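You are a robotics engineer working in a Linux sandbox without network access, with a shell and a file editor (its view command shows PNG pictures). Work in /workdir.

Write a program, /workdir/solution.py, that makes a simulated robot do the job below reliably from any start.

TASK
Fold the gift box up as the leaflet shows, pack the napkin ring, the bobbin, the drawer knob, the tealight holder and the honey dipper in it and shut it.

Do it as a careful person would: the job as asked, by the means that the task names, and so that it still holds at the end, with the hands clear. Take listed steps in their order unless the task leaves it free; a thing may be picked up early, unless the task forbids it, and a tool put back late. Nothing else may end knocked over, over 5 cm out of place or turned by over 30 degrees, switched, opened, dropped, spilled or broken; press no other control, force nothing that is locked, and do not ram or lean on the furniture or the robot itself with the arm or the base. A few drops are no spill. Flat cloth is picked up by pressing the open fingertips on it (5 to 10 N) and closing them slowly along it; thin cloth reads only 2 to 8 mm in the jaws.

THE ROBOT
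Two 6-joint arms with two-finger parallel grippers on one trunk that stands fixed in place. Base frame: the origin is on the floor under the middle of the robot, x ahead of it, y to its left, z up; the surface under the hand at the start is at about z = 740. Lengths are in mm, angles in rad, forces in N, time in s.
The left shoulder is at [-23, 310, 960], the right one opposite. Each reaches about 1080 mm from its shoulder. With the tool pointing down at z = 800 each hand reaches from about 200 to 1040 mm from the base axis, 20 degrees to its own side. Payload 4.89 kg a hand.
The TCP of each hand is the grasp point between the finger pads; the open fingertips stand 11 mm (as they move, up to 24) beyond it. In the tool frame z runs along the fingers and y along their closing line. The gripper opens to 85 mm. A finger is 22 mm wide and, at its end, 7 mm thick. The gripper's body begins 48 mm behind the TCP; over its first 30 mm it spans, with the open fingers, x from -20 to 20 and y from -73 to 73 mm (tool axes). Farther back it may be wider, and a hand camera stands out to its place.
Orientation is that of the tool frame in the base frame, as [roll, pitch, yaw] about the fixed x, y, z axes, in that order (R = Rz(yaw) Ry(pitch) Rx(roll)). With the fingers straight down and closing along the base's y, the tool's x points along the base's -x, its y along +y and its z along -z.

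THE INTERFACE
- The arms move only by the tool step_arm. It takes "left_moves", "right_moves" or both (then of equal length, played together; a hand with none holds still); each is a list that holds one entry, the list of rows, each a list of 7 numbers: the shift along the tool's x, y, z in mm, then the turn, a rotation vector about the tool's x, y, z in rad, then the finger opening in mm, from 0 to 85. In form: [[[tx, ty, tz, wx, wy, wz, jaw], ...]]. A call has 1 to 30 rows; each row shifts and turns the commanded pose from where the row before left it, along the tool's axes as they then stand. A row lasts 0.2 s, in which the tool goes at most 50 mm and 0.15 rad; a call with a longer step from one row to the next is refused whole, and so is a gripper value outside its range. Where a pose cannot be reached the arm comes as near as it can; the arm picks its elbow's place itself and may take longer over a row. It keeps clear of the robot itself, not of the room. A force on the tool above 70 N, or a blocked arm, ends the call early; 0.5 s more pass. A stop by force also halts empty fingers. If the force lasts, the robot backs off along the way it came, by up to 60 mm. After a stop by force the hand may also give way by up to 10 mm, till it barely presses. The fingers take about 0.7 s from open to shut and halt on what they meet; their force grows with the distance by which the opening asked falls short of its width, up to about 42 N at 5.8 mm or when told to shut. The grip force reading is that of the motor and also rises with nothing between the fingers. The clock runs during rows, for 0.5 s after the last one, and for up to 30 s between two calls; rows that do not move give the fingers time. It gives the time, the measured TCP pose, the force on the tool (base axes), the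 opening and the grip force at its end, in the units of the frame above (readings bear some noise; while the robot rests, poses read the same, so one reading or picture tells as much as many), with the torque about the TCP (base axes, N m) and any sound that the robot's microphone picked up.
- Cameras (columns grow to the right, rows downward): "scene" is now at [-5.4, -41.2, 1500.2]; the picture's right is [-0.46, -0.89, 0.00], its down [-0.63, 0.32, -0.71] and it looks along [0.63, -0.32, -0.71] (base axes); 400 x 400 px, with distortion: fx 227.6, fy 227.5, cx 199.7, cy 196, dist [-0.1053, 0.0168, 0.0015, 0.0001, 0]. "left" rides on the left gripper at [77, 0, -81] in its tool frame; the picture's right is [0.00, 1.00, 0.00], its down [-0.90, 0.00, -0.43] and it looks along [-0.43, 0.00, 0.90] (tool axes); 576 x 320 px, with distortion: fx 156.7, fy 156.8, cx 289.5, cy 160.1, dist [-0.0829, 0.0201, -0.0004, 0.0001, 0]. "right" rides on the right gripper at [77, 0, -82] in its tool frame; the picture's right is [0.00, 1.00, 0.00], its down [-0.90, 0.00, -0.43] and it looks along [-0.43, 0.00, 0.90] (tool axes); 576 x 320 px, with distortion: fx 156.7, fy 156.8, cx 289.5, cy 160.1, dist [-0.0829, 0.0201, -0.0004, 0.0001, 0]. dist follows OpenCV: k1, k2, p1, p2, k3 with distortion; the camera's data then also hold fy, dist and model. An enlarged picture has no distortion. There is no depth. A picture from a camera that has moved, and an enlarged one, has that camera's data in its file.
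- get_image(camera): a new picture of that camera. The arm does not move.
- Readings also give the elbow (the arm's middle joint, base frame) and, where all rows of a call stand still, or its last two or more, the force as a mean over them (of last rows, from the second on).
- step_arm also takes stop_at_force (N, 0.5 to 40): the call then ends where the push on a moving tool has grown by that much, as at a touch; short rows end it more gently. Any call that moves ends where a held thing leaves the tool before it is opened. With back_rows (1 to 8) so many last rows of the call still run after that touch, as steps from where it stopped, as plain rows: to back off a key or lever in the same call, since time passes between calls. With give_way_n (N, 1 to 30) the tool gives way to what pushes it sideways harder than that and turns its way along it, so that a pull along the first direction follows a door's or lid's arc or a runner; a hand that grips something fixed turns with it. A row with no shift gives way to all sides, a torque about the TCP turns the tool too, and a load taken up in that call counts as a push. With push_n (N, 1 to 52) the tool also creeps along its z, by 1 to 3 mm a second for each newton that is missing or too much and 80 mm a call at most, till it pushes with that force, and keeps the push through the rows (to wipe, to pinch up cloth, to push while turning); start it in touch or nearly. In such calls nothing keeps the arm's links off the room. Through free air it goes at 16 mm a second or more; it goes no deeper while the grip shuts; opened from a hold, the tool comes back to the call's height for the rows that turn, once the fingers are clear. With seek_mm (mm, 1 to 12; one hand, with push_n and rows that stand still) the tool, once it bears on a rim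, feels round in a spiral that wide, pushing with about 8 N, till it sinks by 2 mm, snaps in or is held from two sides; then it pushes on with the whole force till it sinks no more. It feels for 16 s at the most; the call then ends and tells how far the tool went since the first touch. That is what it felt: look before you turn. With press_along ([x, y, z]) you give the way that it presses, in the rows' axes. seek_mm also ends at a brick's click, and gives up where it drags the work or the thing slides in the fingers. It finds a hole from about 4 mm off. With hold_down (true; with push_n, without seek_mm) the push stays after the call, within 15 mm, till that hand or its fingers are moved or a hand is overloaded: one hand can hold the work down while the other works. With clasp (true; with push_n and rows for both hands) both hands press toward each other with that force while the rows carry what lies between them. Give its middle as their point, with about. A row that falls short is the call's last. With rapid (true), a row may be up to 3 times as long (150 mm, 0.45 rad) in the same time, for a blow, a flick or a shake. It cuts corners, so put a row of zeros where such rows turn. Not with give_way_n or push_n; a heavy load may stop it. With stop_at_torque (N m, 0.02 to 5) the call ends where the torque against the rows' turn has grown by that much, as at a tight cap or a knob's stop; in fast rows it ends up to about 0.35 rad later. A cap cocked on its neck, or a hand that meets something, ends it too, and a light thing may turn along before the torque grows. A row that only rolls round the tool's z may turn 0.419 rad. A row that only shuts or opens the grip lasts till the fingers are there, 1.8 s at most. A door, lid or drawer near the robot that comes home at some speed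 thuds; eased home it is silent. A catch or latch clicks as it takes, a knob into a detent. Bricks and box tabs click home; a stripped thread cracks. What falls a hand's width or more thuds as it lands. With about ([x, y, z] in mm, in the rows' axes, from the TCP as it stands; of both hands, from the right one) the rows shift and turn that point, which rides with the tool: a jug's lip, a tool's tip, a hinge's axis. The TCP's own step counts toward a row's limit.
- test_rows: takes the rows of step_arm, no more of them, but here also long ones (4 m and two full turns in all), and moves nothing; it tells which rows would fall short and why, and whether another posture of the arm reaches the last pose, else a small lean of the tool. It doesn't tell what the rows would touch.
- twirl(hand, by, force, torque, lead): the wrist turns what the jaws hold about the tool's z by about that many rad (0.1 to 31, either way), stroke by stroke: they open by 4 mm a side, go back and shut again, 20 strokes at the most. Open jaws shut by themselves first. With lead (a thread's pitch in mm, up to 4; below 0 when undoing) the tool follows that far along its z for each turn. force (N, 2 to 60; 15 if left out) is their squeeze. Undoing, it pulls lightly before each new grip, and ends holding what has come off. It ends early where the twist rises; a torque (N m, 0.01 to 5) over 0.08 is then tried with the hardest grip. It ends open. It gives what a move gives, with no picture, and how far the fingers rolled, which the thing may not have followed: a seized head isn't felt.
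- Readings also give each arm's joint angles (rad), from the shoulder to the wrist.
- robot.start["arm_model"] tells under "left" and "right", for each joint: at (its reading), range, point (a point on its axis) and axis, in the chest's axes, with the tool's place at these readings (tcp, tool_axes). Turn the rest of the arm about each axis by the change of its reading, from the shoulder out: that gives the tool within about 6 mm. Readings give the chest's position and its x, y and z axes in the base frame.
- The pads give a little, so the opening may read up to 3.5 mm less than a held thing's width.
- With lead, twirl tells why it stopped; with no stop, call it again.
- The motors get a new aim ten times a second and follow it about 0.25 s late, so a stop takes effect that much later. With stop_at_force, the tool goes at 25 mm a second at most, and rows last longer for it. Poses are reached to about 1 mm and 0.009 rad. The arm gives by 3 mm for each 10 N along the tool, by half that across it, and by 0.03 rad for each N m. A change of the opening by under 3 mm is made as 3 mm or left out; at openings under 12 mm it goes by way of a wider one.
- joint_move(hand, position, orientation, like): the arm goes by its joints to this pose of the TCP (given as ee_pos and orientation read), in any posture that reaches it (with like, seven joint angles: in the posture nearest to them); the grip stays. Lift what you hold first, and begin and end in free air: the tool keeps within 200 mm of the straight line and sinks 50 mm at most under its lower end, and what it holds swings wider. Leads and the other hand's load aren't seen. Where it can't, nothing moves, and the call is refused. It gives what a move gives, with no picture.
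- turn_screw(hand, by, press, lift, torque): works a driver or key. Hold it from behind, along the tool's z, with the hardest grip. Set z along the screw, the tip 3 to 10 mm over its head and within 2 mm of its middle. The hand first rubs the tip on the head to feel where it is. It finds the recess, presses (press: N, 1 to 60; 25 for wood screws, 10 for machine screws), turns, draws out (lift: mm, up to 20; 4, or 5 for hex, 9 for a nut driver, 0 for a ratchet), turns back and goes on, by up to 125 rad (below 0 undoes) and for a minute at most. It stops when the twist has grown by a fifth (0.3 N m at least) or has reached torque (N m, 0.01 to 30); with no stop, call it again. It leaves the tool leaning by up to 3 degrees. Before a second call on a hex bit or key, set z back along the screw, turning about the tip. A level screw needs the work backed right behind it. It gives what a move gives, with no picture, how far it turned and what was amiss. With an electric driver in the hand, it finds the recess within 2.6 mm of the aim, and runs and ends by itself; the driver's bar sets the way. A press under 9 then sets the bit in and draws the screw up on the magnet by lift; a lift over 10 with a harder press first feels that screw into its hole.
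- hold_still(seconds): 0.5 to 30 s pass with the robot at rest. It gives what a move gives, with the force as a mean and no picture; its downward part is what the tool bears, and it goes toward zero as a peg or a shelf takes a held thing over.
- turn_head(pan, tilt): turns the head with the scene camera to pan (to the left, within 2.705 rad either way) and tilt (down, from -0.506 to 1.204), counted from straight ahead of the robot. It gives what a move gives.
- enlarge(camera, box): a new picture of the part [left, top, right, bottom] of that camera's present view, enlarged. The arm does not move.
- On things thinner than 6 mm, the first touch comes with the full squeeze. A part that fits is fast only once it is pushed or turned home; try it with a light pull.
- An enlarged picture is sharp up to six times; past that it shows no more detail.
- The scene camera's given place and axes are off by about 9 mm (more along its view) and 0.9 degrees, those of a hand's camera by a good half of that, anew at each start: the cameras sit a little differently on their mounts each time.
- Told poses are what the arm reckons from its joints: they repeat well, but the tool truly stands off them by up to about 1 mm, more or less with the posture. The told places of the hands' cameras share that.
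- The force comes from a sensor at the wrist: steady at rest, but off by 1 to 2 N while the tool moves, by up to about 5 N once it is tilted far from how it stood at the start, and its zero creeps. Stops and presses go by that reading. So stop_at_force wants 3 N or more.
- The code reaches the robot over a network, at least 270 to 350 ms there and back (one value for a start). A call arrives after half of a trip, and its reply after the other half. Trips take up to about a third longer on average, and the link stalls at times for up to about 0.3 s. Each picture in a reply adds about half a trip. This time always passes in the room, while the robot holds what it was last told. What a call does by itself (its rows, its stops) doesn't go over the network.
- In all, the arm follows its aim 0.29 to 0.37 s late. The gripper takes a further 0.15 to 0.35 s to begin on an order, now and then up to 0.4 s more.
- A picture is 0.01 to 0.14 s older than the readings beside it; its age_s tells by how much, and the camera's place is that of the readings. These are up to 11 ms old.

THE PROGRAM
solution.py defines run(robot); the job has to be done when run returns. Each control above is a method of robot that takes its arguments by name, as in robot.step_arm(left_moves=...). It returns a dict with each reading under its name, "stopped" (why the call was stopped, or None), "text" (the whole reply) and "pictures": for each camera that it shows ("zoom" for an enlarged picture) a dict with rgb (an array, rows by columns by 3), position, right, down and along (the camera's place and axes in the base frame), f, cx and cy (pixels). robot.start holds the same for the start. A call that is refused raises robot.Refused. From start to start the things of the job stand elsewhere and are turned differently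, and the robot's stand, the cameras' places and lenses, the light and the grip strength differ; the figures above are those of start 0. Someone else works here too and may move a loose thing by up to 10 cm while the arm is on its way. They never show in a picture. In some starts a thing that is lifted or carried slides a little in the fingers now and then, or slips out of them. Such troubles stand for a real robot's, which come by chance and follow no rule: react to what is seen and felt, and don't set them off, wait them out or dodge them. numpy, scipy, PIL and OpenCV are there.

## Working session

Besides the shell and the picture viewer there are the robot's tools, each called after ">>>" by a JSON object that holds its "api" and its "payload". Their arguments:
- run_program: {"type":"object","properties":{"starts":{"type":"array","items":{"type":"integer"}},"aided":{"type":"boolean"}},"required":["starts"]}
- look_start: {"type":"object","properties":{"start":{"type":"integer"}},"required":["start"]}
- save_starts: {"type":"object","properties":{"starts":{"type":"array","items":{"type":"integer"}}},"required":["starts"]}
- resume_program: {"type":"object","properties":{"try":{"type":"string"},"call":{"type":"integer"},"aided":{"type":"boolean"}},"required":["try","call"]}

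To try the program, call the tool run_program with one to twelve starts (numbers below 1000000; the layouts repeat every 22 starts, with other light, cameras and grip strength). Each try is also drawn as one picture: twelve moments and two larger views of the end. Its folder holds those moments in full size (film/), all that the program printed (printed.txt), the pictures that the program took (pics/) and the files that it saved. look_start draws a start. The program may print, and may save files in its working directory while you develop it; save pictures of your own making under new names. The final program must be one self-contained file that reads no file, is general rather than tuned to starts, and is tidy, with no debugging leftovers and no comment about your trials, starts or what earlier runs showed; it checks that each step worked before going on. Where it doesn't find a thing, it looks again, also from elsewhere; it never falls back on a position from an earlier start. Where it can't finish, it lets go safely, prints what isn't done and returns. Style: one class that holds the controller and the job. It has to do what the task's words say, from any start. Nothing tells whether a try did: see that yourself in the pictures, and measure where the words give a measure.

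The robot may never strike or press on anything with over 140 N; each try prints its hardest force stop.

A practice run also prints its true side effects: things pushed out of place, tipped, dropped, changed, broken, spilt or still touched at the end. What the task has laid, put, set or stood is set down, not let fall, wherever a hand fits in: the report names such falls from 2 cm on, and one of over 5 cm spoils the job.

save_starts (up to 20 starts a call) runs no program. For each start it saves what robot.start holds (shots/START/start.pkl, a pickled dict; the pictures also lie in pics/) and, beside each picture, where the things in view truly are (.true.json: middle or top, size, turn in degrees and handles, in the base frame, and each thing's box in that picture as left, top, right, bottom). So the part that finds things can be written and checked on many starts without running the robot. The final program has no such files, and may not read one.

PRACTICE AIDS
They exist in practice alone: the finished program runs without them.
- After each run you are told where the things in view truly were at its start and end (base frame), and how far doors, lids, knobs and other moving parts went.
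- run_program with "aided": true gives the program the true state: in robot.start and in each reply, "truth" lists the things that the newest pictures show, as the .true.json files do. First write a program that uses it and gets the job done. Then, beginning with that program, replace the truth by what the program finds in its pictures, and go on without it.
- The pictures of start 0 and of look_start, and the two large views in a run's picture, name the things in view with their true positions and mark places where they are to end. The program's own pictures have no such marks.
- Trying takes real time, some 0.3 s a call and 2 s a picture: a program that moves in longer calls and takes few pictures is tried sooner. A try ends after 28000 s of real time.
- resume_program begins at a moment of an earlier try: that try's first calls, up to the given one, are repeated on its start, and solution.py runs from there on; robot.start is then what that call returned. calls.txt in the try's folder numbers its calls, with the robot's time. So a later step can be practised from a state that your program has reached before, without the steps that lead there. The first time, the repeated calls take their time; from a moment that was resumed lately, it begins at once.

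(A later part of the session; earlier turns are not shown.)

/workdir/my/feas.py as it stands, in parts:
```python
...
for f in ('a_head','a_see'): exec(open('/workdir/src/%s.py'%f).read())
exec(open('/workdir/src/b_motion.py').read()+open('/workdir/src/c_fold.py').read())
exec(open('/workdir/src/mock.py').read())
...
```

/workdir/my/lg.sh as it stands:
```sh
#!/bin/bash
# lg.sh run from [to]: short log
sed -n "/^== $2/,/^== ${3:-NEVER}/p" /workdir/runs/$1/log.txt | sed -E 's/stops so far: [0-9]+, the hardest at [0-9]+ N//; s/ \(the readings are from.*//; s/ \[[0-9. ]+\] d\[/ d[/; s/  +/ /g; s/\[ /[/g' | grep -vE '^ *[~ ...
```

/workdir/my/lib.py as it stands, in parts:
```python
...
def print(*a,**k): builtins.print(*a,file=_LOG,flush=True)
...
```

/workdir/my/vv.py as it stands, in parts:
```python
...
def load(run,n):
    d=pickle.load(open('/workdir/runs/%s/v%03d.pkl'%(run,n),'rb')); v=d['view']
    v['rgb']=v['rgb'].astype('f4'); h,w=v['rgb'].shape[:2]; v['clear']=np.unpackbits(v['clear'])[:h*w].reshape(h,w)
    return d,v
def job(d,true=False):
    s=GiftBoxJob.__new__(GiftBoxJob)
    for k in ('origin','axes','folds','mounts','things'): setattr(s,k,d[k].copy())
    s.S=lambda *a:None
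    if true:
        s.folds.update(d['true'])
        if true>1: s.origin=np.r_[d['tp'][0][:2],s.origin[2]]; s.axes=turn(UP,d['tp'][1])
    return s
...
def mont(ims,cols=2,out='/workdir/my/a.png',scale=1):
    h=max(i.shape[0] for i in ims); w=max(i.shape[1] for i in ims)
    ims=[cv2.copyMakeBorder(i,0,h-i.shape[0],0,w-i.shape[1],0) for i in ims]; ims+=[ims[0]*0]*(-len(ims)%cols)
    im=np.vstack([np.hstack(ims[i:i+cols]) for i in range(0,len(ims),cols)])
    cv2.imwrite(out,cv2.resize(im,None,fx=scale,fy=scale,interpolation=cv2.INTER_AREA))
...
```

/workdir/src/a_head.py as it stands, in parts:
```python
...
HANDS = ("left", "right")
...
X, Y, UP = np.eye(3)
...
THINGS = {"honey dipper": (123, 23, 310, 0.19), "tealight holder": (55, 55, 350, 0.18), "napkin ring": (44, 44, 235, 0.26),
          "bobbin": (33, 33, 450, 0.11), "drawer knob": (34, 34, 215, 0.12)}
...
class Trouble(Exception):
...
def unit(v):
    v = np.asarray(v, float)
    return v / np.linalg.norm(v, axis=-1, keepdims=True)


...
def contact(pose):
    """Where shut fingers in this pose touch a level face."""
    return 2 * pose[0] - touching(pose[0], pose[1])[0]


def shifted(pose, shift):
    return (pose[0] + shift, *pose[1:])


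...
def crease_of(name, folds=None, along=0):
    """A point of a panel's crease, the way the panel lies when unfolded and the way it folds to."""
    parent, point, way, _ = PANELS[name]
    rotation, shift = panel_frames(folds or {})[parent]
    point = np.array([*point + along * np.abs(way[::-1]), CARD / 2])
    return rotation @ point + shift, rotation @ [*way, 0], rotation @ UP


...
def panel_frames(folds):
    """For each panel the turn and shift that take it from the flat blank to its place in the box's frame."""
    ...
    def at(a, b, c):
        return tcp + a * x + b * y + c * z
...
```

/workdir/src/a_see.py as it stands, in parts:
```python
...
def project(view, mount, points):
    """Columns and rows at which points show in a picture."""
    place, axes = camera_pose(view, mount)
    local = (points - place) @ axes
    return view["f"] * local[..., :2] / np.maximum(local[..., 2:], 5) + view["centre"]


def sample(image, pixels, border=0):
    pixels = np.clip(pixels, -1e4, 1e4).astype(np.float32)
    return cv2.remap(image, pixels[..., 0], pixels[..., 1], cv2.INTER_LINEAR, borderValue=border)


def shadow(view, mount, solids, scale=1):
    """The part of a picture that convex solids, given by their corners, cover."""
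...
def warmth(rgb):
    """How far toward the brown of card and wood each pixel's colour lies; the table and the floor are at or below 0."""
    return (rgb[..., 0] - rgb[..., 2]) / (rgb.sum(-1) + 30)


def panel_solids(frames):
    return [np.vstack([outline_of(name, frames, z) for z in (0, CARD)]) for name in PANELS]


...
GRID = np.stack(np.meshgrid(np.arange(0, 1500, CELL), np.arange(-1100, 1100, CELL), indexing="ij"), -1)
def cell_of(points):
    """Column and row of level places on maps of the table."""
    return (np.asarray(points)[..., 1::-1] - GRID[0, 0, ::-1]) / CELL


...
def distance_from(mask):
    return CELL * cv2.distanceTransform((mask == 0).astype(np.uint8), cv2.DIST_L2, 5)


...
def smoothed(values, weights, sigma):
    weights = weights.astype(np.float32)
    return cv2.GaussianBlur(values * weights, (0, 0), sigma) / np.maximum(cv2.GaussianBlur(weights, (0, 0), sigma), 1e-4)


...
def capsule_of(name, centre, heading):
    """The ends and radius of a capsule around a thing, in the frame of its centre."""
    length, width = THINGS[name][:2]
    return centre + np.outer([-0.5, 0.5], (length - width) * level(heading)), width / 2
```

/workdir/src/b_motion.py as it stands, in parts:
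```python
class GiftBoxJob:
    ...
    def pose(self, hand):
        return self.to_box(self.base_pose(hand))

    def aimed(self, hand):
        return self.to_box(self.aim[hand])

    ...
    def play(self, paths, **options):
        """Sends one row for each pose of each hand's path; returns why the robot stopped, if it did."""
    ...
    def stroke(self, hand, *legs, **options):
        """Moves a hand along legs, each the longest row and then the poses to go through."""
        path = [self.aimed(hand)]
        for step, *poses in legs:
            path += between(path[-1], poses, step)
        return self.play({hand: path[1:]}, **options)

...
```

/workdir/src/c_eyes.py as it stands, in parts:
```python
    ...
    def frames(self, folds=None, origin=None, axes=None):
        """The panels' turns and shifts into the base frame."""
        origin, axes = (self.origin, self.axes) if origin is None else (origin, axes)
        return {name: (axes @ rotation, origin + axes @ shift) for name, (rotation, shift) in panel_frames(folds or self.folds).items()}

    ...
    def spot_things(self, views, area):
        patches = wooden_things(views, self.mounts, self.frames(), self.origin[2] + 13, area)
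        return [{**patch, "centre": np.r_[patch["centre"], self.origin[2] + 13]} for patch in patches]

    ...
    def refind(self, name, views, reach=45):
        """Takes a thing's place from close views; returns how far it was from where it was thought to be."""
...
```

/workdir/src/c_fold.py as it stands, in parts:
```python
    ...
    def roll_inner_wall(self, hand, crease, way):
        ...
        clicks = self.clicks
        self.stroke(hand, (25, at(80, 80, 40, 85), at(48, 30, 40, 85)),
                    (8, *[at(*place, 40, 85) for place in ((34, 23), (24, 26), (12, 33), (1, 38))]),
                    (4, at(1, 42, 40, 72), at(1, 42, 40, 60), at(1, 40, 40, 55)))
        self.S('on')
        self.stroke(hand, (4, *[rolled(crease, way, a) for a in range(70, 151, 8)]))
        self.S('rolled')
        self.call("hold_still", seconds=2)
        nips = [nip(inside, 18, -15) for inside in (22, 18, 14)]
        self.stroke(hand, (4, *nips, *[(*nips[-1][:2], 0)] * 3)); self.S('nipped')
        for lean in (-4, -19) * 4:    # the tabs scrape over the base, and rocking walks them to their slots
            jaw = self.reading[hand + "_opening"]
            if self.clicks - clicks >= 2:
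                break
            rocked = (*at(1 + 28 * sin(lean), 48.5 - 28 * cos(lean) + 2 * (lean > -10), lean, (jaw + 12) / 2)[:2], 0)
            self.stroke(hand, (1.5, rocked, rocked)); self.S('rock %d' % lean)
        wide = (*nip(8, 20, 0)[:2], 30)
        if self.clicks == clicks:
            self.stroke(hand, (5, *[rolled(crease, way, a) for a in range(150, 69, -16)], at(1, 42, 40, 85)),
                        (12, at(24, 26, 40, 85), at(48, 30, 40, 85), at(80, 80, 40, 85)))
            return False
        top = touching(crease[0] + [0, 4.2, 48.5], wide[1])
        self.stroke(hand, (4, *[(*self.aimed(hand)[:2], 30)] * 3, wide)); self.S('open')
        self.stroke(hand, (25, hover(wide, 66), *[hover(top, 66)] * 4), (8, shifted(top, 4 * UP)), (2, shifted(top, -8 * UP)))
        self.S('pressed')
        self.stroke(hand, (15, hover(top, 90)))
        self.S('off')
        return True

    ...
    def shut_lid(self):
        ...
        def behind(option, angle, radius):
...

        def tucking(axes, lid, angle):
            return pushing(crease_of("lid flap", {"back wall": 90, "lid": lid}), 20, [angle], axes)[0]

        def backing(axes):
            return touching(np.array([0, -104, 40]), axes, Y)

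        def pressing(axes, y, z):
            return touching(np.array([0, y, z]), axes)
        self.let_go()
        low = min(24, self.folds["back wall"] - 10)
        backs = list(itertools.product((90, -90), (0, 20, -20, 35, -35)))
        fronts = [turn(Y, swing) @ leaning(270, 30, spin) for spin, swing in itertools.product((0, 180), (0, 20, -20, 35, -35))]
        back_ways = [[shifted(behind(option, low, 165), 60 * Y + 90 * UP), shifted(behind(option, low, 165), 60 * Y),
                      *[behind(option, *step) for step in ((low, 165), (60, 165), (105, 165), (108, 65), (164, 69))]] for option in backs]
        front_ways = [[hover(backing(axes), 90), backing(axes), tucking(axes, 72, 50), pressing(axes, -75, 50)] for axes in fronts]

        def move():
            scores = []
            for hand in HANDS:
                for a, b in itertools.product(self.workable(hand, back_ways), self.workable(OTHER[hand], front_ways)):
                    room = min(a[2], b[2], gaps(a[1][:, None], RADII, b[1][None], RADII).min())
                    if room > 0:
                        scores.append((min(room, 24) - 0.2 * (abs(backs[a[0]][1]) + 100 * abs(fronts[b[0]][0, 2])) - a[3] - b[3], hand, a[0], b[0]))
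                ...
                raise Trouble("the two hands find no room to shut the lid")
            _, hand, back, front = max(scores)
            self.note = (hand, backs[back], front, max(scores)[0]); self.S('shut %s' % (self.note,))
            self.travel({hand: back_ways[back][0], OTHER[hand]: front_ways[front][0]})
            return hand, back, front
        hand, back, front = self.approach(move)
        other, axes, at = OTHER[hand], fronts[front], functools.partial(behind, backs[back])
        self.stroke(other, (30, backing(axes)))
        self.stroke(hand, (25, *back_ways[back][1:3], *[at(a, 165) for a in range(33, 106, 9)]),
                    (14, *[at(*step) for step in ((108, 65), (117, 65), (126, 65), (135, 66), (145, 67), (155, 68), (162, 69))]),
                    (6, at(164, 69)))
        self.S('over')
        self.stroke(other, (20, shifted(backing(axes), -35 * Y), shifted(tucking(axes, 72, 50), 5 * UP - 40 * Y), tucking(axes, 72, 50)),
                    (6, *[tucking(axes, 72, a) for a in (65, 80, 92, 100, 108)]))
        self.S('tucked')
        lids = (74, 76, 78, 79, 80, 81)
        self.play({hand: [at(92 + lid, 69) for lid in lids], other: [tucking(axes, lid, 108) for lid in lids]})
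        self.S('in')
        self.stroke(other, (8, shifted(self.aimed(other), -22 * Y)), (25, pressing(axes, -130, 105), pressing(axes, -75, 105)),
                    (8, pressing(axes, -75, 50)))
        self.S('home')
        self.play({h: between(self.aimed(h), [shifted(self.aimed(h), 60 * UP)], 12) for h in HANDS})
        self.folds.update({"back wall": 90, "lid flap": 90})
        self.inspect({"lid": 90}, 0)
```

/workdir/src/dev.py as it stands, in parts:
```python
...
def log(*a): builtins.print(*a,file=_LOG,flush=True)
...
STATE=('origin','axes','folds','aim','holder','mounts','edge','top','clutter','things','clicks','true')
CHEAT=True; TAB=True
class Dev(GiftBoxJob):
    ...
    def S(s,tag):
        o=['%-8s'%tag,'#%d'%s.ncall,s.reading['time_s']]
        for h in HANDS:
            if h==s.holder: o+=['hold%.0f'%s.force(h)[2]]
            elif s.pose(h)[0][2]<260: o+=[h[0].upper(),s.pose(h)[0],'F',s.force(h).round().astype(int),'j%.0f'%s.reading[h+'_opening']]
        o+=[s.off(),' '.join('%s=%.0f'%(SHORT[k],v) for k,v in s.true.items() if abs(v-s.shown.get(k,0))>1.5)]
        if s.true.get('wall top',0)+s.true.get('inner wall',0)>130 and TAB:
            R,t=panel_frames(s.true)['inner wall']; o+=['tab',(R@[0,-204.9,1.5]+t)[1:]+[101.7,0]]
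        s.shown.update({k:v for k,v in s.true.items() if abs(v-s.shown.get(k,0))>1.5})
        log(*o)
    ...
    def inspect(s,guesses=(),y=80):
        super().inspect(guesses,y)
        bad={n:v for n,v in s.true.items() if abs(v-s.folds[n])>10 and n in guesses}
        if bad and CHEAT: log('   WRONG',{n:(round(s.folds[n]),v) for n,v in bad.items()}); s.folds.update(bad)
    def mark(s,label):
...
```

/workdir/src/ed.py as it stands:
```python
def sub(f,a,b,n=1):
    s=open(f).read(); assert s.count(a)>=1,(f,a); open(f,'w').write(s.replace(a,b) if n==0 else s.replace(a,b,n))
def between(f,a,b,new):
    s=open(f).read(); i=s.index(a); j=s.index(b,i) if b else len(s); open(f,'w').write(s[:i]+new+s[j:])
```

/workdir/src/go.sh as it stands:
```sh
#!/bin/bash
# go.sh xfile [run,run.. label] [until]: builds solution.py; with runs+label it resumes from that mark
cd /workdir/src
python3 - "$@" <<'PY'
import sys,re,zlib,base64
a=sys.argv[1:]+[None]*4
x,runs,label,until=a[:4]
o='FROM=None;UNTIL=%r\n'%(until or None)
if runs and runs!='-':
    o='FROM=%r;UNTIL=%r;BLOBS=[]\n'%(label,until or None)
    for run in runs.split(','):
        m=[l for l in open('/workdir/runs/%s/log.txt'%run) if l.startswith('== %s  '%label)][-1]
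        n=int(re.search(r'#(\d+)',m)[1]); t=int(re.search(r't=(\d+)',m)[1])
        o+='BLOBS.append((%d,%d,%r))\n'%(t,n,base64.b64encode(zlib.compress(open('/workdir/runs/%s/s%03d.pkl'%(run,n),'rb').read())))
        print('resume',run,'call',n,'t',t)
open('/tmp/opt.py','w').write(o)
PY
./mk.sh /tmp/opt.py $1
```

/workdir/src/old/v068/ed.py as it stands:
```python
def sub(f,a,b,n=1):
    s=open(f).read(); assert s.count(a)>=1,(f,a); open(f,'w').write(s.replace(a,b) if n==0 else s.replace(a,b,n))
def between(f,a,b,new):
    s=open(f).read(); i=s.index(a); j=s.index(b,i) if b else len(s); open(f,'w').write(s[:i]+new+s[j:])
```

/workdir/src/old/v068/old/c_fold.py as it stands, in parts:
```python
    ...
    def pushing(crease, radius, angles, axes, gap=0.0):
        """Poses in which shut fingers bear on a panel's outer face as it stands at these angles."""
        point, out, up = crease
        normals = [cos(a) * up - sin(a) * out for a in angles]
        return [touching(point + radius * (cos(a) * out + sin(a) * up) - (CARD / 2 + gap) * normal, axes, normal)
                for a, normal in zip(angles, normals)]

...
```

```bash
cd /workdir; for r in 069_start19 070_start0; do W=190 my/lg.sh $r front; done
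```

```text
== front #130 t=308 cpu=1
plan right 0 spot [0. 75.] az 80 tilt 25 room 24 cpu 1.1
held #133 319.1 hold25 R [-0.4 -220.4 101.6] F [0 0 1] j0 d[0.8 -0.8] -0.2 
 fit [134, 135] ok [(115, 133), (76, 112)] d[-0. -1.4] -0.1 | LBE 88(82) RFE 82(77)
floor -2.7 #137 324.4 hold41 R [-0.5 -220.6 23.8] F [0 1 2] j0 d[0.8 -1.2] -0.2 
push #139 327.7 hold41 R [0.2 -213.4 24. ] F [-2 -21 3] j0 d[1.6 -0.9] -0.3 
t45 #140 329.9 hold41 R [0.6 -198. 57.5] F [0 -11 6] j0 d[1.9 -0.6] -0.2 WT=15 IW=35
rest #141 331.9 hold41 R [-0.4 -219.4 26.3] F [0 0 0] j0 d[1.9 -0.6] -0.3 WT=2 IW=14
up #142 338.8 hold41 R [-0.1 -111.3 94. ] F [0 -2 3] j0 d[1.8 -0.8] -0.3 LFE=89 RS=84 FW=87 WT=6 IW=20 RFE=89
over #143 342.6 hold40 R [-0.2 -74.3 78.6] F [0 -4 7] j0 d[1.9 -0.7] -0.3 LFE=103 FW=92 WT=53 IW=35 RFE=107
back #144 344.0 hold41 R [-0.3 -75.6 78.6] F [-1 1 6] j0 d[2.2 -1.2] -0.3 LFE=96 FW=90 WT=56 RFE=95
down #145 346.6 hold40 R [0.1 -78.2 58.7] F [0 7 9] j0 d[2. -1.4] -0.4 LS=90 LFE=90 WT=98 IW=59 RFE=90 tab [25.5 3.8]
off #147 354.8 hold40 R [-0.2 -163.8 140.3] F [0 1 0] j0 d[2.6 -1.8] -0.5 LFE=87 RS=90 FW=50 WT=56 IW=33
on #148 361.9 hold40 R [-0. -95.2 74.8] F [1 -4 0] j56 d[2.5 -1.7] -0.5 LFE=90 FW=90
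 ! 366.1 stopped in row 14 (right hand): the held thing left the tool; the commanded pose is now the measured one
rolled #150 367.3 hold39 R [0.3 -88.4 47.2] F [-2 -3 7] j32 d[2.5 -1.7] -0.5 WT=96 IW=49 tab [34.2 8.1]
nipped #152 372.5 hold39 R [0.5 -96.7 48. ] F [-3 -13 9] j15 d[2.8 -1.7] -0.3 WT=70 IW=110 tab [6.3 2.8]
rock -4 #153 375.2 hold40 R [0.9 -98.3 49.8] F [1 -20 5] j10 d[2.8 -1.5] -0.2 WT=67 IW=113 tab [6.3 3.2]
 ! 378.2 heard: click, click
rock -19 #154 378.2 hold41 R [1.4 -91.9 47.2] F [-2 -36 12] j17 d[3.1 1.6] -0.2 WT=80 IW=100 tab [6.3 1.7]
open #155 381.2 hold40 R [0.2 -98.2 45.8] F [-1 0 0] j30 d[3.1 1.6] -0.2 tab [7.4 1.9]
pressed #156 385.8 hold42 R [-0.2 -97.4 74.5] F [-7 0 24] j0 d[3. 1.1] -0.2 WT=87 IW=92 tab [7.4 1. ]
off #157 387.6 hold42 R [0. -97.5 113.8] F [0 0 0] j0 d[3.1 1.1] -0.1 tab [7.4 1. ]
 fit [160] ok [(353, 356)] d[0.3 -0.6] -0.1 FW 89(89)+-0.9 | LBE 88(82)
 fit [160] ok [(353, 356)] d[0.3 -0.6] -0.1 FW 89(89)+-0.9 | LBE 88(82)
== end #160 t=393 cpu=2
final #162 396.8 d[0.3 -1.1] -0.3 LBE=82 LS=90 RBE=82 LFE=90 RS=90 FW=89 WT=87 IW=92 RFE=90 tab [7.4 1. ]
== front #120 t=277 cpu=1
plan right 0 spot [0. 75.] az 80 tilt 25 room 24 cpu 1.1
held #123 287.2 hold26 R [-0.8 -220.3 100.9] F [0 0 0] j0 d[0.7 -0.3] -0.0 
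 fit [124, 125] ok [(115, 125), (85, 116)] d[-0.5 -1.4] 0.1 | LBE 88(81) RFE 81(75)
floor -3.7 #127 292.0 hold41 R [-0.8 -220.4 22.8] F [-1 1 1] j0 d[1.2 -0.7] -0.2 
push #129 295.1 hold41 R [0.1 -213. 23. ] F [-1 -23 3] j0 d[1.8 0.1] -0.1 
t45 #130 297.3 hold42 R [0.5 -197.1 56.3] F [0 -10 5] j0 d[2.3 0.2] -0.2 IW=37 WT=14
rest #131 300.2 hold41 R [0.3 -219.2 26. ] F [0 0 0] j0 d[2.3 0.1] -0.2 IW=15 WT=2
up #132 306.9 hold40 R [0.3 -111.8 94.3] F [0 -2 3] j0 d[2.7 0.2] -0.2 LFE=89 IW=22 RS=83 FW=85 WT=6 RFE=89
over #133 310.7 hold40 R [0.2 -74.7 79. ] F [-1 -4 8] j0 d[2.7 -0.1] -0.3 LFE=110 IW=35 FW=93 WT=50 RFE=114
back #134 312.0 hold40 R [0.3 -75.8 78.3] F [0 1 5] j0 d[2.8 -0.3] -0.3 LFE=106 FW=91 WT=53 RFE=106
down #135 314.6 hold42 R [1.1 -78. 59.8] F [0 8 11] j0 d[2.7 -0.7] -0.2 LFE=91 IW=58 RS=90 WT=98 RFE=91 tab [26.4 3.9]
off #137 322.7 hold42 R [0.3 -163.9 140. ] F [0 0 0] j0 d[3.1 -1. ] -0.3 LFE=88 IW=32 FW=51 WT=56
on #138 329.7 hold41 R [0.6 -95.5 74.8] F [1 -1 0] j56 d[3.2 -0.8] -0.2 LFE=90 FW=88
rolled #139 333.4 hold41 R [0.3 -87.7 47.4] F [-2 -3 5] j31 d[3.4 -0.8] -0.4 IW=48 FW=90 WT=96 tab [35.3 8.8]
nipped #141 339.6 hold42 R [0.7 -95.9 48. ] F [-3 -11 8] j14 d[3.5 -0.8] -0.4 IW=111 WT=69 tab [6.3 2.9]
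rock -4 #142 341.8 hold41 R [0.9 -97.8 49.3] F [0 -19 6] j10 d[3.5 -0.6] -0.4 IW=116 WT=64 tab [6.3 3.5]
 ! 344.7 heard: click, click
rock -19 #143 344.7 hold42 R [1.4 -91.4 47.1] F [0 -37 9] j16 d[3.8 3. ] 0.0 IW=100 WT=81 tab [6.3 1.6]
open #144 347.7 hold42 R [0.8 -98.2 45.2] F [-1 0 0] j30 d[3.8 2.9] 0.0 tab [7.5 1.8]
pressed #145 352.4 hold41 R [0.5 -96.9 74. ] F [-6 1 21] j0 d[4. 2.] -0.2 IW=95 WT=84 tab [7.4 1.4]
off #146 354.2 hold41 R [0.4 -97.5 113.6] F [0 1 0] j0 d[4. 2.] -0.2 tab [7.4 1.3]
 fit [149] ok [(350, 354)] d[0.9 0. ] -0.0 FW 89(89)+-0.9 | LBE 88(81) IW 90(95) WT 90(84)
 fit [149] ok [(350, 354)] d[0.9 0. ] -0.0 FW 89(89)+-0.9 | LBE 88(81) IW 90(95) WT 90(84)
== end #149 t=360 cpu=2
final #151 363.8 d[0.8 -0.2] -0.1 LBE=81 LS=90 LFE=90 IW=95 RBE=85 RS=90 FW=89 WT=84 RFE=90 tab [7.4 1.3]
```

```bash
cd /workdir/src; python3 - <<'E'
from ed import *
between('c_fold.py',"            jaw = self.reading[hand + \"_opening\"]\n            if self.clicks","        wide =",'''            if self.clicks - clicks < 2:
                self.stroke(hand, (1.5, *[(*nip(7.5, 22.5 + 0.15 * lean, lean)[:2], 0)] * 2)); self.S('rock %d' % lean)
''')
sub('c_fold.py',"nips = [nip(inside, 18, -15) for inside in (22, 18, 14)]","nips = [nip(inside, 18, -15) for inside in (22, 18, 14, 11)]")
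sub('c_fold.py',"(2, shifted(top, -8 * UP)))","(2, shifted(top, -11 * UP)))")
sub('c_fold.py','''        def tucking(axes, lid, angle):
            return pushing(crease_of("lid flap", {"back wall": 90, "lid": lid}), 20, [angle], axes)[0]
''','''        def tucking(axes, lid, angle, further=0):
            return shifted(pushing(crease_of("lid flap", {"back wall": 90, "lid": lid}), 100 - lid, [angle], axes)[0], further * Y)
''')
sub('c_fold.py','''        low = min(24, self.folds["back wall"] - 10)\n''','')
sub('c_fold.py','''[[shifted(behind(option, low, 165), 60 * Y + 90 * UP), shifted(behind(option, low, 165), 60 * Y),
                      *[behind(option, *step) for step in ((low, 165),''','''[[shifted(behind(option, 24, 165), 60 * Y + 90 * UP), shifted(behind(option, 24, 165), 60 * Y),
                      *[behind(option, *step) for step in ((24, 165),''')
sub('c_fold.py',"tucking(axes, 72, 50), pressing(axes, -75, 50)]","tucking(axes, 70, 50), pressing(axes, -75, 50)]")
between('c_fold.py',"        self.stroke(hand, (25, *back_ways[back][1:3]",None,'''        self.stroke(hand, (25, *back_ways[back][1:3], *[at(a, 165) for a in range(33, 106, 9)]),
                    (14, *[at(*step) for step in ((108, 65), (117, 65), (126, 65), (135, 66), (145, 67), (155, 68))]))
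        before = shifted(tucking(axes, 70, 50), 5 * UP - 40 * Y)
        self.stroke(other, (20, shifted(backing(axes), -35 * Y), before))
        for further in (7, 10, 13):    # the box and both hands give a little as the flap is pushed in
            self.stroke(hand, (6, at(161, 69)))
            self.S('over')
            self.stroke(other, (20, tucking(axes, 70, 50)), (6, *[tucking(axes, 70, a, further * (a - 50) / 56) for a in (65, 80, 92, 100, 106)]))
            self.S('tucked')
            lids = (72, 74, 76, 78, 79, 80, 80)
            self.play({hand: [at(93 + lid, 69) for lid in lids], other: [tucking(axes, lid, 106, further) for lid in lids]})
            self.S('in')
            self.stroke(other, (8, shifted(self.aimed(other), -28 * Y)), (25, pressing(axes, -130, 105), pressing(axes, -72, 105)))
            self.S('left')
            self.stroke(other, (5, pressing(axes, -72, 44)), stop_at_force=18)
            self.S('home')
            if contact(self.pose(other))[2] < 56:
                break
            self.stroke(other, (20, pressing(axes, -72, 135), before))
        self.play({h: between(self.aimed(h), [shifted(self.aimed(h), 60 * UP)], 12) for h in HANDS})
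        self.S('up')
        self.folds.update({"back wall": 90, "lid flap": 90})
        self.inspect({"lid": 90}, 0)
''')
sub('dev.py',"CHEAT=True","CHEAT=False")
sub('dev.py',"if bad and CHEAT: log('   WRONG',{n:(round(s.folds[n]),v) for n,v in bad.items()}); s.folds.update(bad)","if bad: log('   WRONG',{n:(round(s.folds[n]),v) for n,v in bad.items()})")
sub('dev.py',"o+=['tab',","if not s.true.get('right lid wing',0)>20: o+=['tab',")
sub('dev.py',"R,t=panel_frames(s.true)['inner wall']; if not","R,t=panel_frames(s.true)['inner wall']\n            if not")
E
./go.sh x26.py 068_start0 shut
```

```text
resume 068_start0 call 271 t 611
```

>>> {"api": "resume_program", "payload": {"try": "068_start0", "call": 271, "aided": true}}

```text
start 0: the program ran to its end; ended at 655 s after 19 calls; force stops 1, the hardest at 81 N; side effects: none; picture: runs/071_start0/film.png
truly, at the start (base frame, mm): gift box middle [631.0, -224.0, 742.0], turned 11.0 degrees; napkin ring middle [700.0, -628.0, 751.0], turned -143.0 degrees; gift box inside top [631.0, -222.0, 743.0], turned 11.0 degrees; bobbin middle [533.0, -509.0, 752.0], turned -94.0 degrees; drawer knob middle [722.0, -516.0, 752.0], turned 5.0 degrees; tealight holder middle [903.0, -484.0, 751.0], turned 19.0 degrees; honey dipper middle [893.0, -601.0, 751.0], turned 82.0 degrees; gift box left lid wing middle [474.0, 0.0, 741.0], turned to 0.0 degrees (shut 90.0, open 0.0); gift box left back ear middle [489.0, -124.0, 742.0], turned to -0.0 degrees (shut 90.0, open 0.0); gift box lid middle [584.0, 18.0, 741.0], turned to 0.1 degrees (shut 90.0, open 0.0); gift box back wall middle [607.0, -100.0, 742.0], turned to -0.1 degrees (shut 90.0, open 0.0); gift box left side middle [512.0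, -247.0, 742.0], turned to -0.0 degrees (shut 90.0, open 0.0); gift box lid flap middle [561.0, 132.0, 741.0], turned to -0.0 degrees (shut 90.0, open 0.0); gift box left front ear middle [537.0, -372.0, 742.0], turned to -0.0 degrees (shut 90.0, open 0.0); gift box inner wall middle [666.0, -400.0, 742.0], turned to 0.0 degrees (shut 90.0, open 0.0); gift box right lid wing middle [692.0, 43.0, 741.0], turned to 0.0 degrees (shut 90.0, open 0.0)
truly, at the end (base frame, mm): gift box middle [572.0, -138.0, 741.0], turned 7.0 degrees; napkin ring middle [613.0, -120.0, 754.0], turned -85.0 degrees; gift box inside top [572.0, -137.0, 743.0], turned 7.0 degrees; bobbin middle [550.0, -190.0, 755.0], turned 3.0 degrees; drawer knob middle [612.0, -180.0, 755.0], turned 73.0 degrees; tealight holder middle [529.0, -133.0, 754.0], turned 71.0 degrees; honey dipper middle [565.0, -71.0, 754.0], turned -173.0 degrees; vane middle [545.0, 433.0, 768.0], turned -90.0 degrees; vane hub middle [570.0, 605.0, 749.0], turned -90.0 degrees; vane middle [601.0, 433.0, 768.0], turned -90.0 degrees
truly, parts that move: gift box left lid wing turns from 90 (shut) to 0 (open) degrees: 0 at the start, 0 to 172 on the way, 96 at the end; gift box left back ear turns from 90 (shut) to 0 (open) degrees: -0 at the start, -0 to 90 on the way, 89.5 at the end; gift box lid turns from 90 (shut) to 0 (open) degrees: 0.1 at the start, 0 to 94.4 on the way, 94.4 at the end; gift box back wall turns from 90 (shut) to 0 (open) degrees: -0.1 at the start, -0.1 to 90.5 on the way, 87.5 at the end; gift box left side turns from 90 (shut) to 0 (open) degrees: -0 at the start, -0 to 91.6 on the way, 89.6 at the end; gift box lid flap turns from 90 (shut) to 0 (open) degrees: -0 at the start, -0 to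 128.2 on the way, 85.3 at the end; gift box left front ear turns from 90 (shut) to 0 (open) degrees: -0 at the start, -0 to 109.7 on the way, 89.6 at the end; gift box inner wall turns from 90 (shut) to 0 (open) degrees: 0 at the start, 0 to 98.6 on the way, 88.3 at the end
```

```bash
cd /workdir; W=200 my/lg.sh $(ls runs | tail -1) shut
```

```text
== shut #271 t=612 cpu=1
shut ('left', (90, 0), 0, 21.903467432587234) #271 611.5 R [51.1 14.4 152.8] F [0 -1 0] j85 d[0.9 -0.1] -0.2 
 fit [273, 274] ok [(226, 229), (159, 161)] d[-0.7 0.5] 0.1 | LBE 88(84)
over #279 629.5 L [1. 77.9 65.6] F [1 -1 3] j80 R [-0.3 -158.7 127.2] F [0 0 -1] j0 d[1.1 -7.2] -0.2 LBE=90 lid=67 BW=90 RBE=90
tucked #280 632.9 L [0.9 79.2 64.6] F [1 1 1] j80 R [-0.3 -98.2 101.3] F [0 -3 1] j0 d[1.4 4.5] -0.3 lid=73 BW=88 flap=109
in #281 635.2 L [1.9 76. 54.4] F [-1 4 9] j82 R [0.3 -102.9 78. ] F [0 -3 1] j0 d[1.5 3.6] -0.2 lid=79 flap=111
 ! 637.5 stopped in row 5 (left hand): the held thing left the tool; the commanded pose is now the measured one
left #283 639.6 L [1.9 75.1 52.8] F [1 -2 2] j80 R [-0.2 -74.4 131.1] F [0 0 1] j0 d[1.7 0.2] -0.4 lid=82 flap=93
home #284 643.2 L [1.9 75. 52.5] F [1 -2 1] j80 R [0.2 -74.2 70.1] F [0 0 4] j0 d[1.8 -0.1] -0.4 lid=94 flap=85
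up #285 645.3 L [1.4 74.7 112.2] F [1 -2 1] j80 R [0. -74.1 129.6] F [0 0 0] j0 d[1.6 -1.2] -0.4 
 fit [288] ok [(222, 222)] d[1.1 -0.5] -0.2 lid 90(94)+-8.0 | flap 90(85) RBE 84(90)
 fit [288] ok [(222, 222)] d[1.1 -0.5] -0.2 lid 90(94)+-8.0 | flap 90(85) RBE 84(90)
== end #288 t=651 cpu=1
final #290 654.2 d[0.8 -0.3] -0.2 LW=96 LBE=90 lid=94 BW=88 LS=90 flap=85 LFE=90 IW=88 RW=97 RBE=90 RS=90 FW=89 WT=91 RFE=90
```

```bash
cd /workdir/src; python3 - <<'E'
from ed import *
sub('c_fold.py',"(155, 68))]))","(155, 68), (161, 69))]))")
sub('c_fold.py',"pressing(axes, -72, 44)), stop_at_force=18)","pressing(axes, -72, 49)), stop_at_force=18)")
E
cd ..; cat my/vv.py; for r in 0 10 19; do grep -E '^(set|== empty|== honey)' runs/068_start$r/log.txt | tail -7 | cut -c1-70; done
```

```text
import sys,pickle,numpy as np,cv2
G={}
exec(''.join(open('/workdir/src/'+f).read() for f in ('a_head.py','a_see.py','b_motion.py','c_eyes.py')),G)
globals().update(G)
def load(run,n):
    d=pickle.load(open('/workdir/runs/%s/v%03d.pkl'%(run,n),'rb')); v=d['view']
    v['rgb']=v['rgb'].astype('f4'); h,w=v['rgb'].shape[:2]; v['clear']=np.unpackbits(v['clear'])[:h*w].reshape(h,w)
    return d,v
def job(d,true=False):
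    s=GiftBoxJob.__new__(GiftBoxJob)
    for k in ('origin','axes','folds','mounts','things'): setattr(s,k,d[k].copy())
    s.S=lambda *a:None
    if true:
        s.folds.update(d['true'])
        if true>1: s.origin=np.r_[d['tp'][0][:2],s.origin[2]]; s.axes=turn(UP,d['tp'][1])
    return s
def draw(v,s,lines=True,reach=6,mask=True):
    im=v['rgb'].copy()
    if mask: im[v['clear']==0]*=0.6
    im=np.ascontiguousarray(im.clip(0,255).astype('u1')[...,::-1]); m=s.mounts[v['camera']]; F=s.frames()
    if lines:
        k,n,e,c=match_outline(v,m,F,reach); pn,pt,_=rim_points(); px=project(v,m,placed(F,pn[k],pt[k]))
        for name in PANELS: cv2.polylines(im,[np.round(project(v,m,outline_of(name,F))).clip(-3000,3000).astype('i4')],True,(255,160,0),1)
        for a,b in zip(px,e): cv2.circle(im,tuple(np.round(b).astype(int)),1,(0,255,0) if np.linalg.norm(a-b)<1.5 else (0,0,255),-1)
    return im
def mont(ims,cols=2,out='/workdir/my/a.png',scale=1):
    h=max(i.shape[0] for i in ims); w=max(i.shape[1] for i in ims)
    ims=[cv2.copyMakeBorder(i,0,h-i.shape[0],0,w-i.shape[1],0) for i in ims]; ims+=[ims[0]*0]*(-len(ims)%cols)
    im=np.vstack([np.hstack(ims[i:i+cols]) for i in range(0,len(ims),cols)])
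    cv2.imwrite(out,cv2.resize(im,None,fx=scale,fy=scale,interpolation=cv2.INTER_AREA))
if __name__=='__main__':
    ims=[]; mode=sys.argv[1]; run=None
    for a in sys.argv[2:]:
        if '_' in a: run=a; continue
        d,v=load(run,int(a)); im=draw(v,job(d,mode.count('t')),'r' not in mode); cv2.putText(im,'%s %s'%(a,v['camera']),(4,14),0,.5,(0,255,255)); ims.append(im)
    mont(ims,2 if len(ims)<5 else 3,scale=1 if len(ims)<5 else .8)
== empty  #214 t=498 cpu=24
== honey dipper  #216 t=500 cpu=24
set honey dipper [ 1.8  1.5 -2.2] #227 523.7 R [ 53.2  -0.2 153.2] F [
set tealight holder [ 0.3 -0.4 -2.2] #238 545.3 R [ 52.6  13.6 152.3] 
set napkin ring [ 0.2 -0.1 -2.2] #249 567.5 R [ 51.7  13.5 153. ] F [ 
set bobbin [ 0.1 -1.6 -1.2] #260 589.7 R [ 50.9  14.3 153. ] F [ 0 -1 
set drawer knob [-2.3 -2.5 -1.2] #271 611.2 R [ 51.   14.3 152.7] F [ 
== empty  #239 t=612 cpu=19
== honey dipper  #241 t=614 cpu=20
set honey dipper [ 7.9 -0.8 -0.3] #254 641.3 L [ 51.1 -14.6 153. ] F [
set tealight holder [-0.1  1.9 -0.3] #265 663.8 L [ 51.1 -14.3 152.5] 
set napkin ring [-3.5  1.2 -0.3] #278 690.0 L [ 50.5 -13.5 152.5] F [-
set bobbin [1.8 5.8 0.7] #291 716.5 L [ 51.1 -13.  152.9] F [-1  0  1]
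set drawer knob [-0.9  5.4  0.7] #304 741.5 L [ 52.6 -13.4 153.1] F [-
== empty  #223 t=534 cpu=24
== honey dipper  #225 t=537 cpu=24
set honey dipper [ 0.2 -0.5 -1.9] #236 561.3 R [ 53.3  -0.5 152.3] F [
set tealight holder [ 0.8 -0.7 -1.9] #247 584.1 R [ 52.1 -14.6 152.2] 
set napkin ring [-0.3 -1.4 -1.9] #258 606.5 R [ 50.8  13.9 153.3] F [ 
set bobbin [-0.2  0.2 -0.9] #269 629.3 R [ 51.3 -12.8 153. ] F [-1  0 
set drawer knob [-0.4 -0.  -0.9] #280 653.1 R [ 51.7  13.4 152.8] F [-
```

```bash
cd /workdir; python3 my/vv.py r 068_start0 216 271 068_start10 241 304 068_start19 225 280
```

```text
(no output)
```

View /workdir/my/a.png

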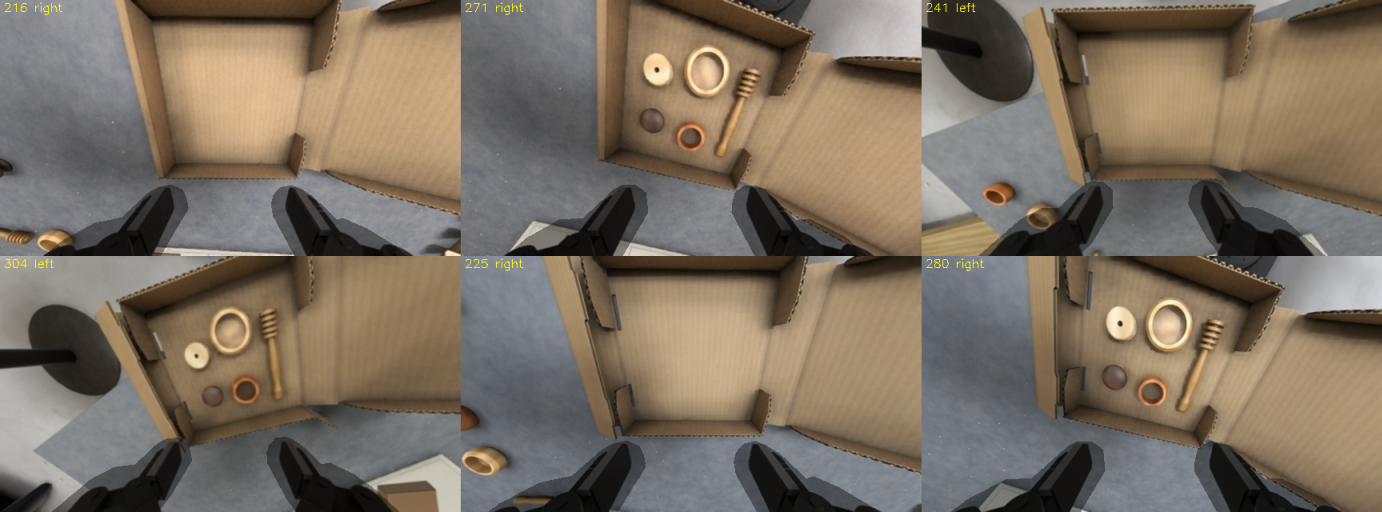

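```bash
cd /workdir; cat > my/t1.py <<'E'
from vv import *
def outlined(view, mount, frames):
    solids = panel_solids(frames)
    raised = shadow(view, mount, [s for s in solids[1:]])
    floor = cv2.erode(shadow(view, mount, solids[:1]) * (1 - raised) * view["clear"], np.ones((9, 9)))
    slopes = np.gradient(cv2.GaussianBlur(np.log(view["rgb"] + 15), (0, 0), 1), axis=(0, 1))
    slope = np.hypot(*slopes).max(-1)
    edges = cv2.morphologyEx((slope > 0.03) * floor, cv2.MORPH_CLOSE, np.ones((3, 3)))
    filled = cv2.drawContours(edges * 0, cv2.findContours(edges, cv2.RETR_EXTERNAL, cv2.CHAIN_APPROX_NONE)[0], -1, 1, -1)
    return cv2.erode(filled, np.ones((4, 4))) > 0, slope, floor
ims=[]
for run,ids in (('068_start0',(216,238,271)),('068_start10',(241,254,304)),('068_start19',(225,247,280))):
    for n in ids:
        d,v=load(run,n); s=job(d,1); m,sl,fl=outlined(v,s.mounts[v['camera']],s.frames())
        print(run,n,np.percentile(sl[fl>0],[50,75,99]).round(3))
        im=np.dstack([(sl*2500).clip(0,255)]*3).astype('u1'); im[fl==0]//=3; im[m,2]=255
        ims.append(im[:260,100:420])
mont(ims,3)
E
cd my; python3 t1.py
```

```text
068_start0 216 [0.01  0.016 0.152]
068_start0 238 [0.016 0.04  0.25 ]
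068_start0 271 [0.023 0.066 0.293]
068_start10 241 [0.008 0.014 0.115]
068_start10 254 [0.011 0.027 0.173]
068_start10 304 [0.024 0.062 0.24 ]
068_start19 225 [0.009 0.015 0.164]
068_start19 247 [0.015 0.052 0.283]
068_start19 280 [0.022 0.072 0.31 ]
```

View /workdir/my/a.png

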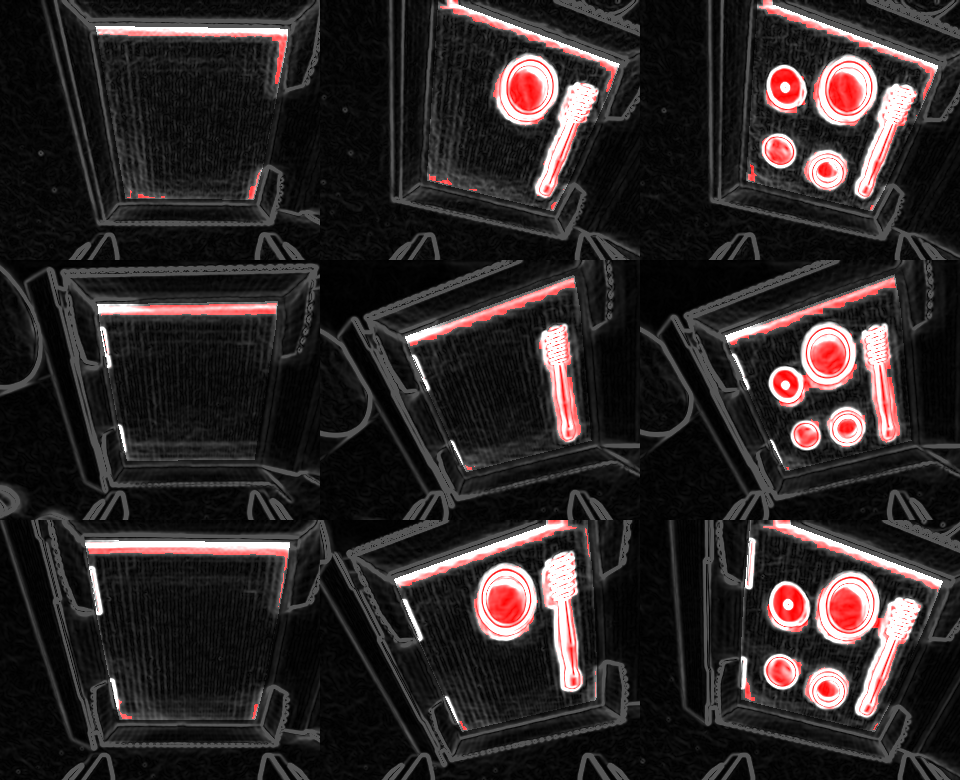

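```bash
cd /workdir/src; python3 - <<'E'
from ed import *
between('a_see.py',"def wood_in(view","def unlikeness",'''def outlined(view, floor):
    """The pixels within sharp outlines on the box's floor, where the walls' shade makes colour a poor guide."""
    slope = np.hypot(*np.gradient(cv2.GaussianBlur(np.log(view["rgb"] + 15), (0, 0), 1), axis=(0, 1))).max(-1)
    edges = cv2.morphologyEx((slope > 0.04) * floor, cv2.MORPH_CLOSE, np.ones((3, 3)))
    filled = cv2.drawContours(0 * edges, cv2.findContours(edges, cv2.RETR_EXTERNAL, cv2.CHAIN_APPROX_NONE)[0], -1, 1, -1)
    return cv2.erode(filled, np.ones((5, 5))) > 0


def wood_in(view, mount, frames):
    """The pixels of a picture that show wood rather than the table or the card, and those where wood could show."""
    tint, light, solids = warmth(view["rgb"]), view["rgb"].sum(-1), panel_solids(frames)
    card, raised = shadow(view, mount, solids), [solid for solid in solids if np.ptp(solid[:, 2]) > 15]
    clear = (view["clear"] > 0) & (cv2.dilate(shadow(view, mount, raised), np.ones((7, 7))) == 0)
    inner = (cv2.erode(card, np.ones((7, 7))) > 0) & clear & (light > 110)
    bare = cv2.dilate(card, np.ones((7, 7))) == 0
    wood = tint > np.percentile(tint[(view["clear"] > 0) & (light > 110)], 10) + 0.09
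    if raised:
        floor = shadow(view, mount, [solids[0].mean(0) + 0.91 * (solids[0] - solids[0].mean(0))]) * clear
        wood = wood & bare | outlined(view, floor)
    elif inner.sum() > 200:
        plain = inner & (np.abs(tint - np.median(tint[inner])) < 0.025)
        for _ in range(2):
            usual = smoothed(light, plain, 14)
            plain &= light < 1.12 * usual
        wood &= bare | (tint > np.median(tint[inner]) + 0.04) | (light > 1.17 * usual) | (light < 0.45 * usual)
    return wood.astype(np.uint8), clear.astype(np.uint8)


def wooden_things(views, mounts, frames, height, area, known):
    """What shows as wood at that height in an area of the table, apart from known capsules: place, size and colour of each."""
    corner, size = GRID[area].min(0) - 40, np.ptp(GRID[area], axis=0) + 80
    grid = corner + np.stack(np.meshgrid(np.arange(0, size[0], 1.5), np.arange(0, size[1], 1.5), indexing="ij"), -1)
    points = np.dstack([grid, np.full(grid.shape[:2], height)])
    votes, seen, colours = 0, 0, 0
    for view in views:
        mount = mounts[view["camera"]]
        pixels, sight = project(view, mount, points), points - view["place"]
        wood, clear = wood_in(view, mount, frames)
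        weight = sample(clear, pixels) * unit(sight)[..., 2] ** 2 / np.linalg.norm(sight, axis=-1)
        wood = cv2.morphologyEx(wood, cv2.MORPH_CLOSE, np.ones((3, 3)))
        votes, seen = votes + weight * sample(wood.astype(np.float32), pixels), seen + weight
        colours = colours + weight[..., None] * sample(view["rgb"], pixels)
    mask, allowed = (votes > 0.6 * seen).astype(np.uint8), sample(area.astype(np.uint8), cell_of(grid))
    for ends, radius in known:
        cv2.line(mask, *np.round((ends[:, :2] - corner) / 1.5).astype(int)[:, ::-1].tolist(), 0, int(2 * (radius + 5) / 1.5))
    cut = cv2.dilate((seen == 0).astype(np.uint8), np.ones((5, 5)))
    mask = cv2.morphologyEx(mask, cv2.MORPH_OPEN, cv2.getStructuringElement(cv2.MORPH_ELLIPSE, (3, 3)))
    patches = []
    for contour in cv2.findContours(mask, cv2.RETR_EXTERNAL, cv2.CHAIN_APPROX_NONE)[0]:
        rows, columns = contour[:, 0, 1], contour[:, 0, 0]
        centre, sides, angle = cv2.minAreaRect(grid[rows, columns].astype(np.float32))
        if 24 < max(sides) < 150 and 12 < min(sides) < 75 and allowed[rows, columns].mean() > 0.8 and cut[rows, columns].mean() < 0.1:
            inside = cv2.drawContours(np.zeros_like(mask), [contour], -1, 1, -1) > 0
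            patches.append({"centre": np.r_[centre, height], "length": max(sides) + 1.5, "width": min(sides) + 1.5,
                            "heading": angle + 90 * (sides[1] > sides[0]), "colour": np.median(colours[inside] / seen[inside, None], 0)})
    return patches


''')
between('c_eyes.py',"    def spot_things","    def find_things",'''    def spot_things(self, names, views, area):
        """The patches of wood in an area that the other things do not account for."""
        known = [capsule_of(name, *place) for name, place in self.things.items() if name not in names]
        return wooden_things(views, self.mounts, self.frames(), self.origin[2] + 13, area, known)

''')
between('c_eyes.py',"            others = [place[0] for name, place in self.things.items() if name not in names]","            costs =","            patches = self.spot_things(names, views, distance_from(self.top) < 20)\n")
between('c_eyes.py',"        others = [place[0] for other, place in self.things.items() if other != name]","        costs =","        patches = self.spot_things([name], views, np.linalg.norm(GRID - centre[:2], axis=-1) < reach + THINGS[name][0] / 2 + 12)\n")
E
cd ../my; cat > t1.py <<'E'
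from vv import *
import glob,re
for run in ('068_start0','068_start10','068_start19'):
    L=[l for l in open('/workdir/runs/%s/log.txt'%run) if re.match('set (honey|tea|nap|bob|dra)',l)]
    for k,l in enumerate(L):
        n=int(re.search(r'#(\d+)',l)[1]); d,v=load(run,n); o=[]
        for name in list(THINGS)[:k+1][-2:]:
            s=job(d,1); r=s.refind(name,[v]); t=d['truth'][name]
            o+=[name[:5],'%.1f'%r,np.round(s.note,1),(s.things[name][0]-t['centre'])[:2].round(1)]
        print(run,n,*o)
E
python3 t1.py
```

```text
068_start0 227 honey 5.7 [0.6] [-1.2 -4.7]
068_start0 238 honey 4.7 [0.6] [-1.2 -3.9] teali 3.6 [1.1] [ 0.5 -1.5]
068_start0 249 teali 3.6 [1.1] [ 0.5 -1.5] napki 3.3 [0.9] [-0.2 -1.4]
068_start0 260 napki 4.2 [0.7] [ 0.2 -2.8] bobbi 5.3 [0.7] [ 1.8 -2.2]
068_start0 271 bobbi 5.7 [0.8] [ 1. -3.] drawe 5.5 [0.7] [ 1.  -1.8]
068_start10 254 honey 11.5 [0.6] [3.  1.1]
068_start10 265 honey 11.2 [0.6] [2.3 1.6] teali 4.9 [0.7] [3.8 1. ]
068_start10 278 teali 5.5 [0.9] [4.3 1.6] napki 3.2 [0.6] [3.6 1.9]
068_start10 291 napki 3.3 [0.5] [2.9 1.9] bobbi 8.2 [0.7] [3.6 1.4]
068_start10 304 bobbi 7.6 [0.7] [3.6 0.6] drawe 5.4 [0.6] [4.1 0.1]
068_start19 236 honey 6.1 [0.8] [-0.9 -3.8]
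068_start19 247 honey 6.7 [0.7] [-0.9 -4. ] teali 4.4 [1.1] [ 1.2 -1.8]
068_start19 258 teali 4.2 [1.] [ 1.4 -1.3] napki 4.0 [0.9] [-0.1 -1.2]
068_start19 269 napki 4.5 [1.2] [ 0.5 -2. ] bobbi 4.4 [1.] [ 2.4 -2.6]
068_start19 280 bobbi 3.4 [0.8] [ 1.2 -1.5] drawe 3.2 [0.5] [ 1.1 -0.9]
```

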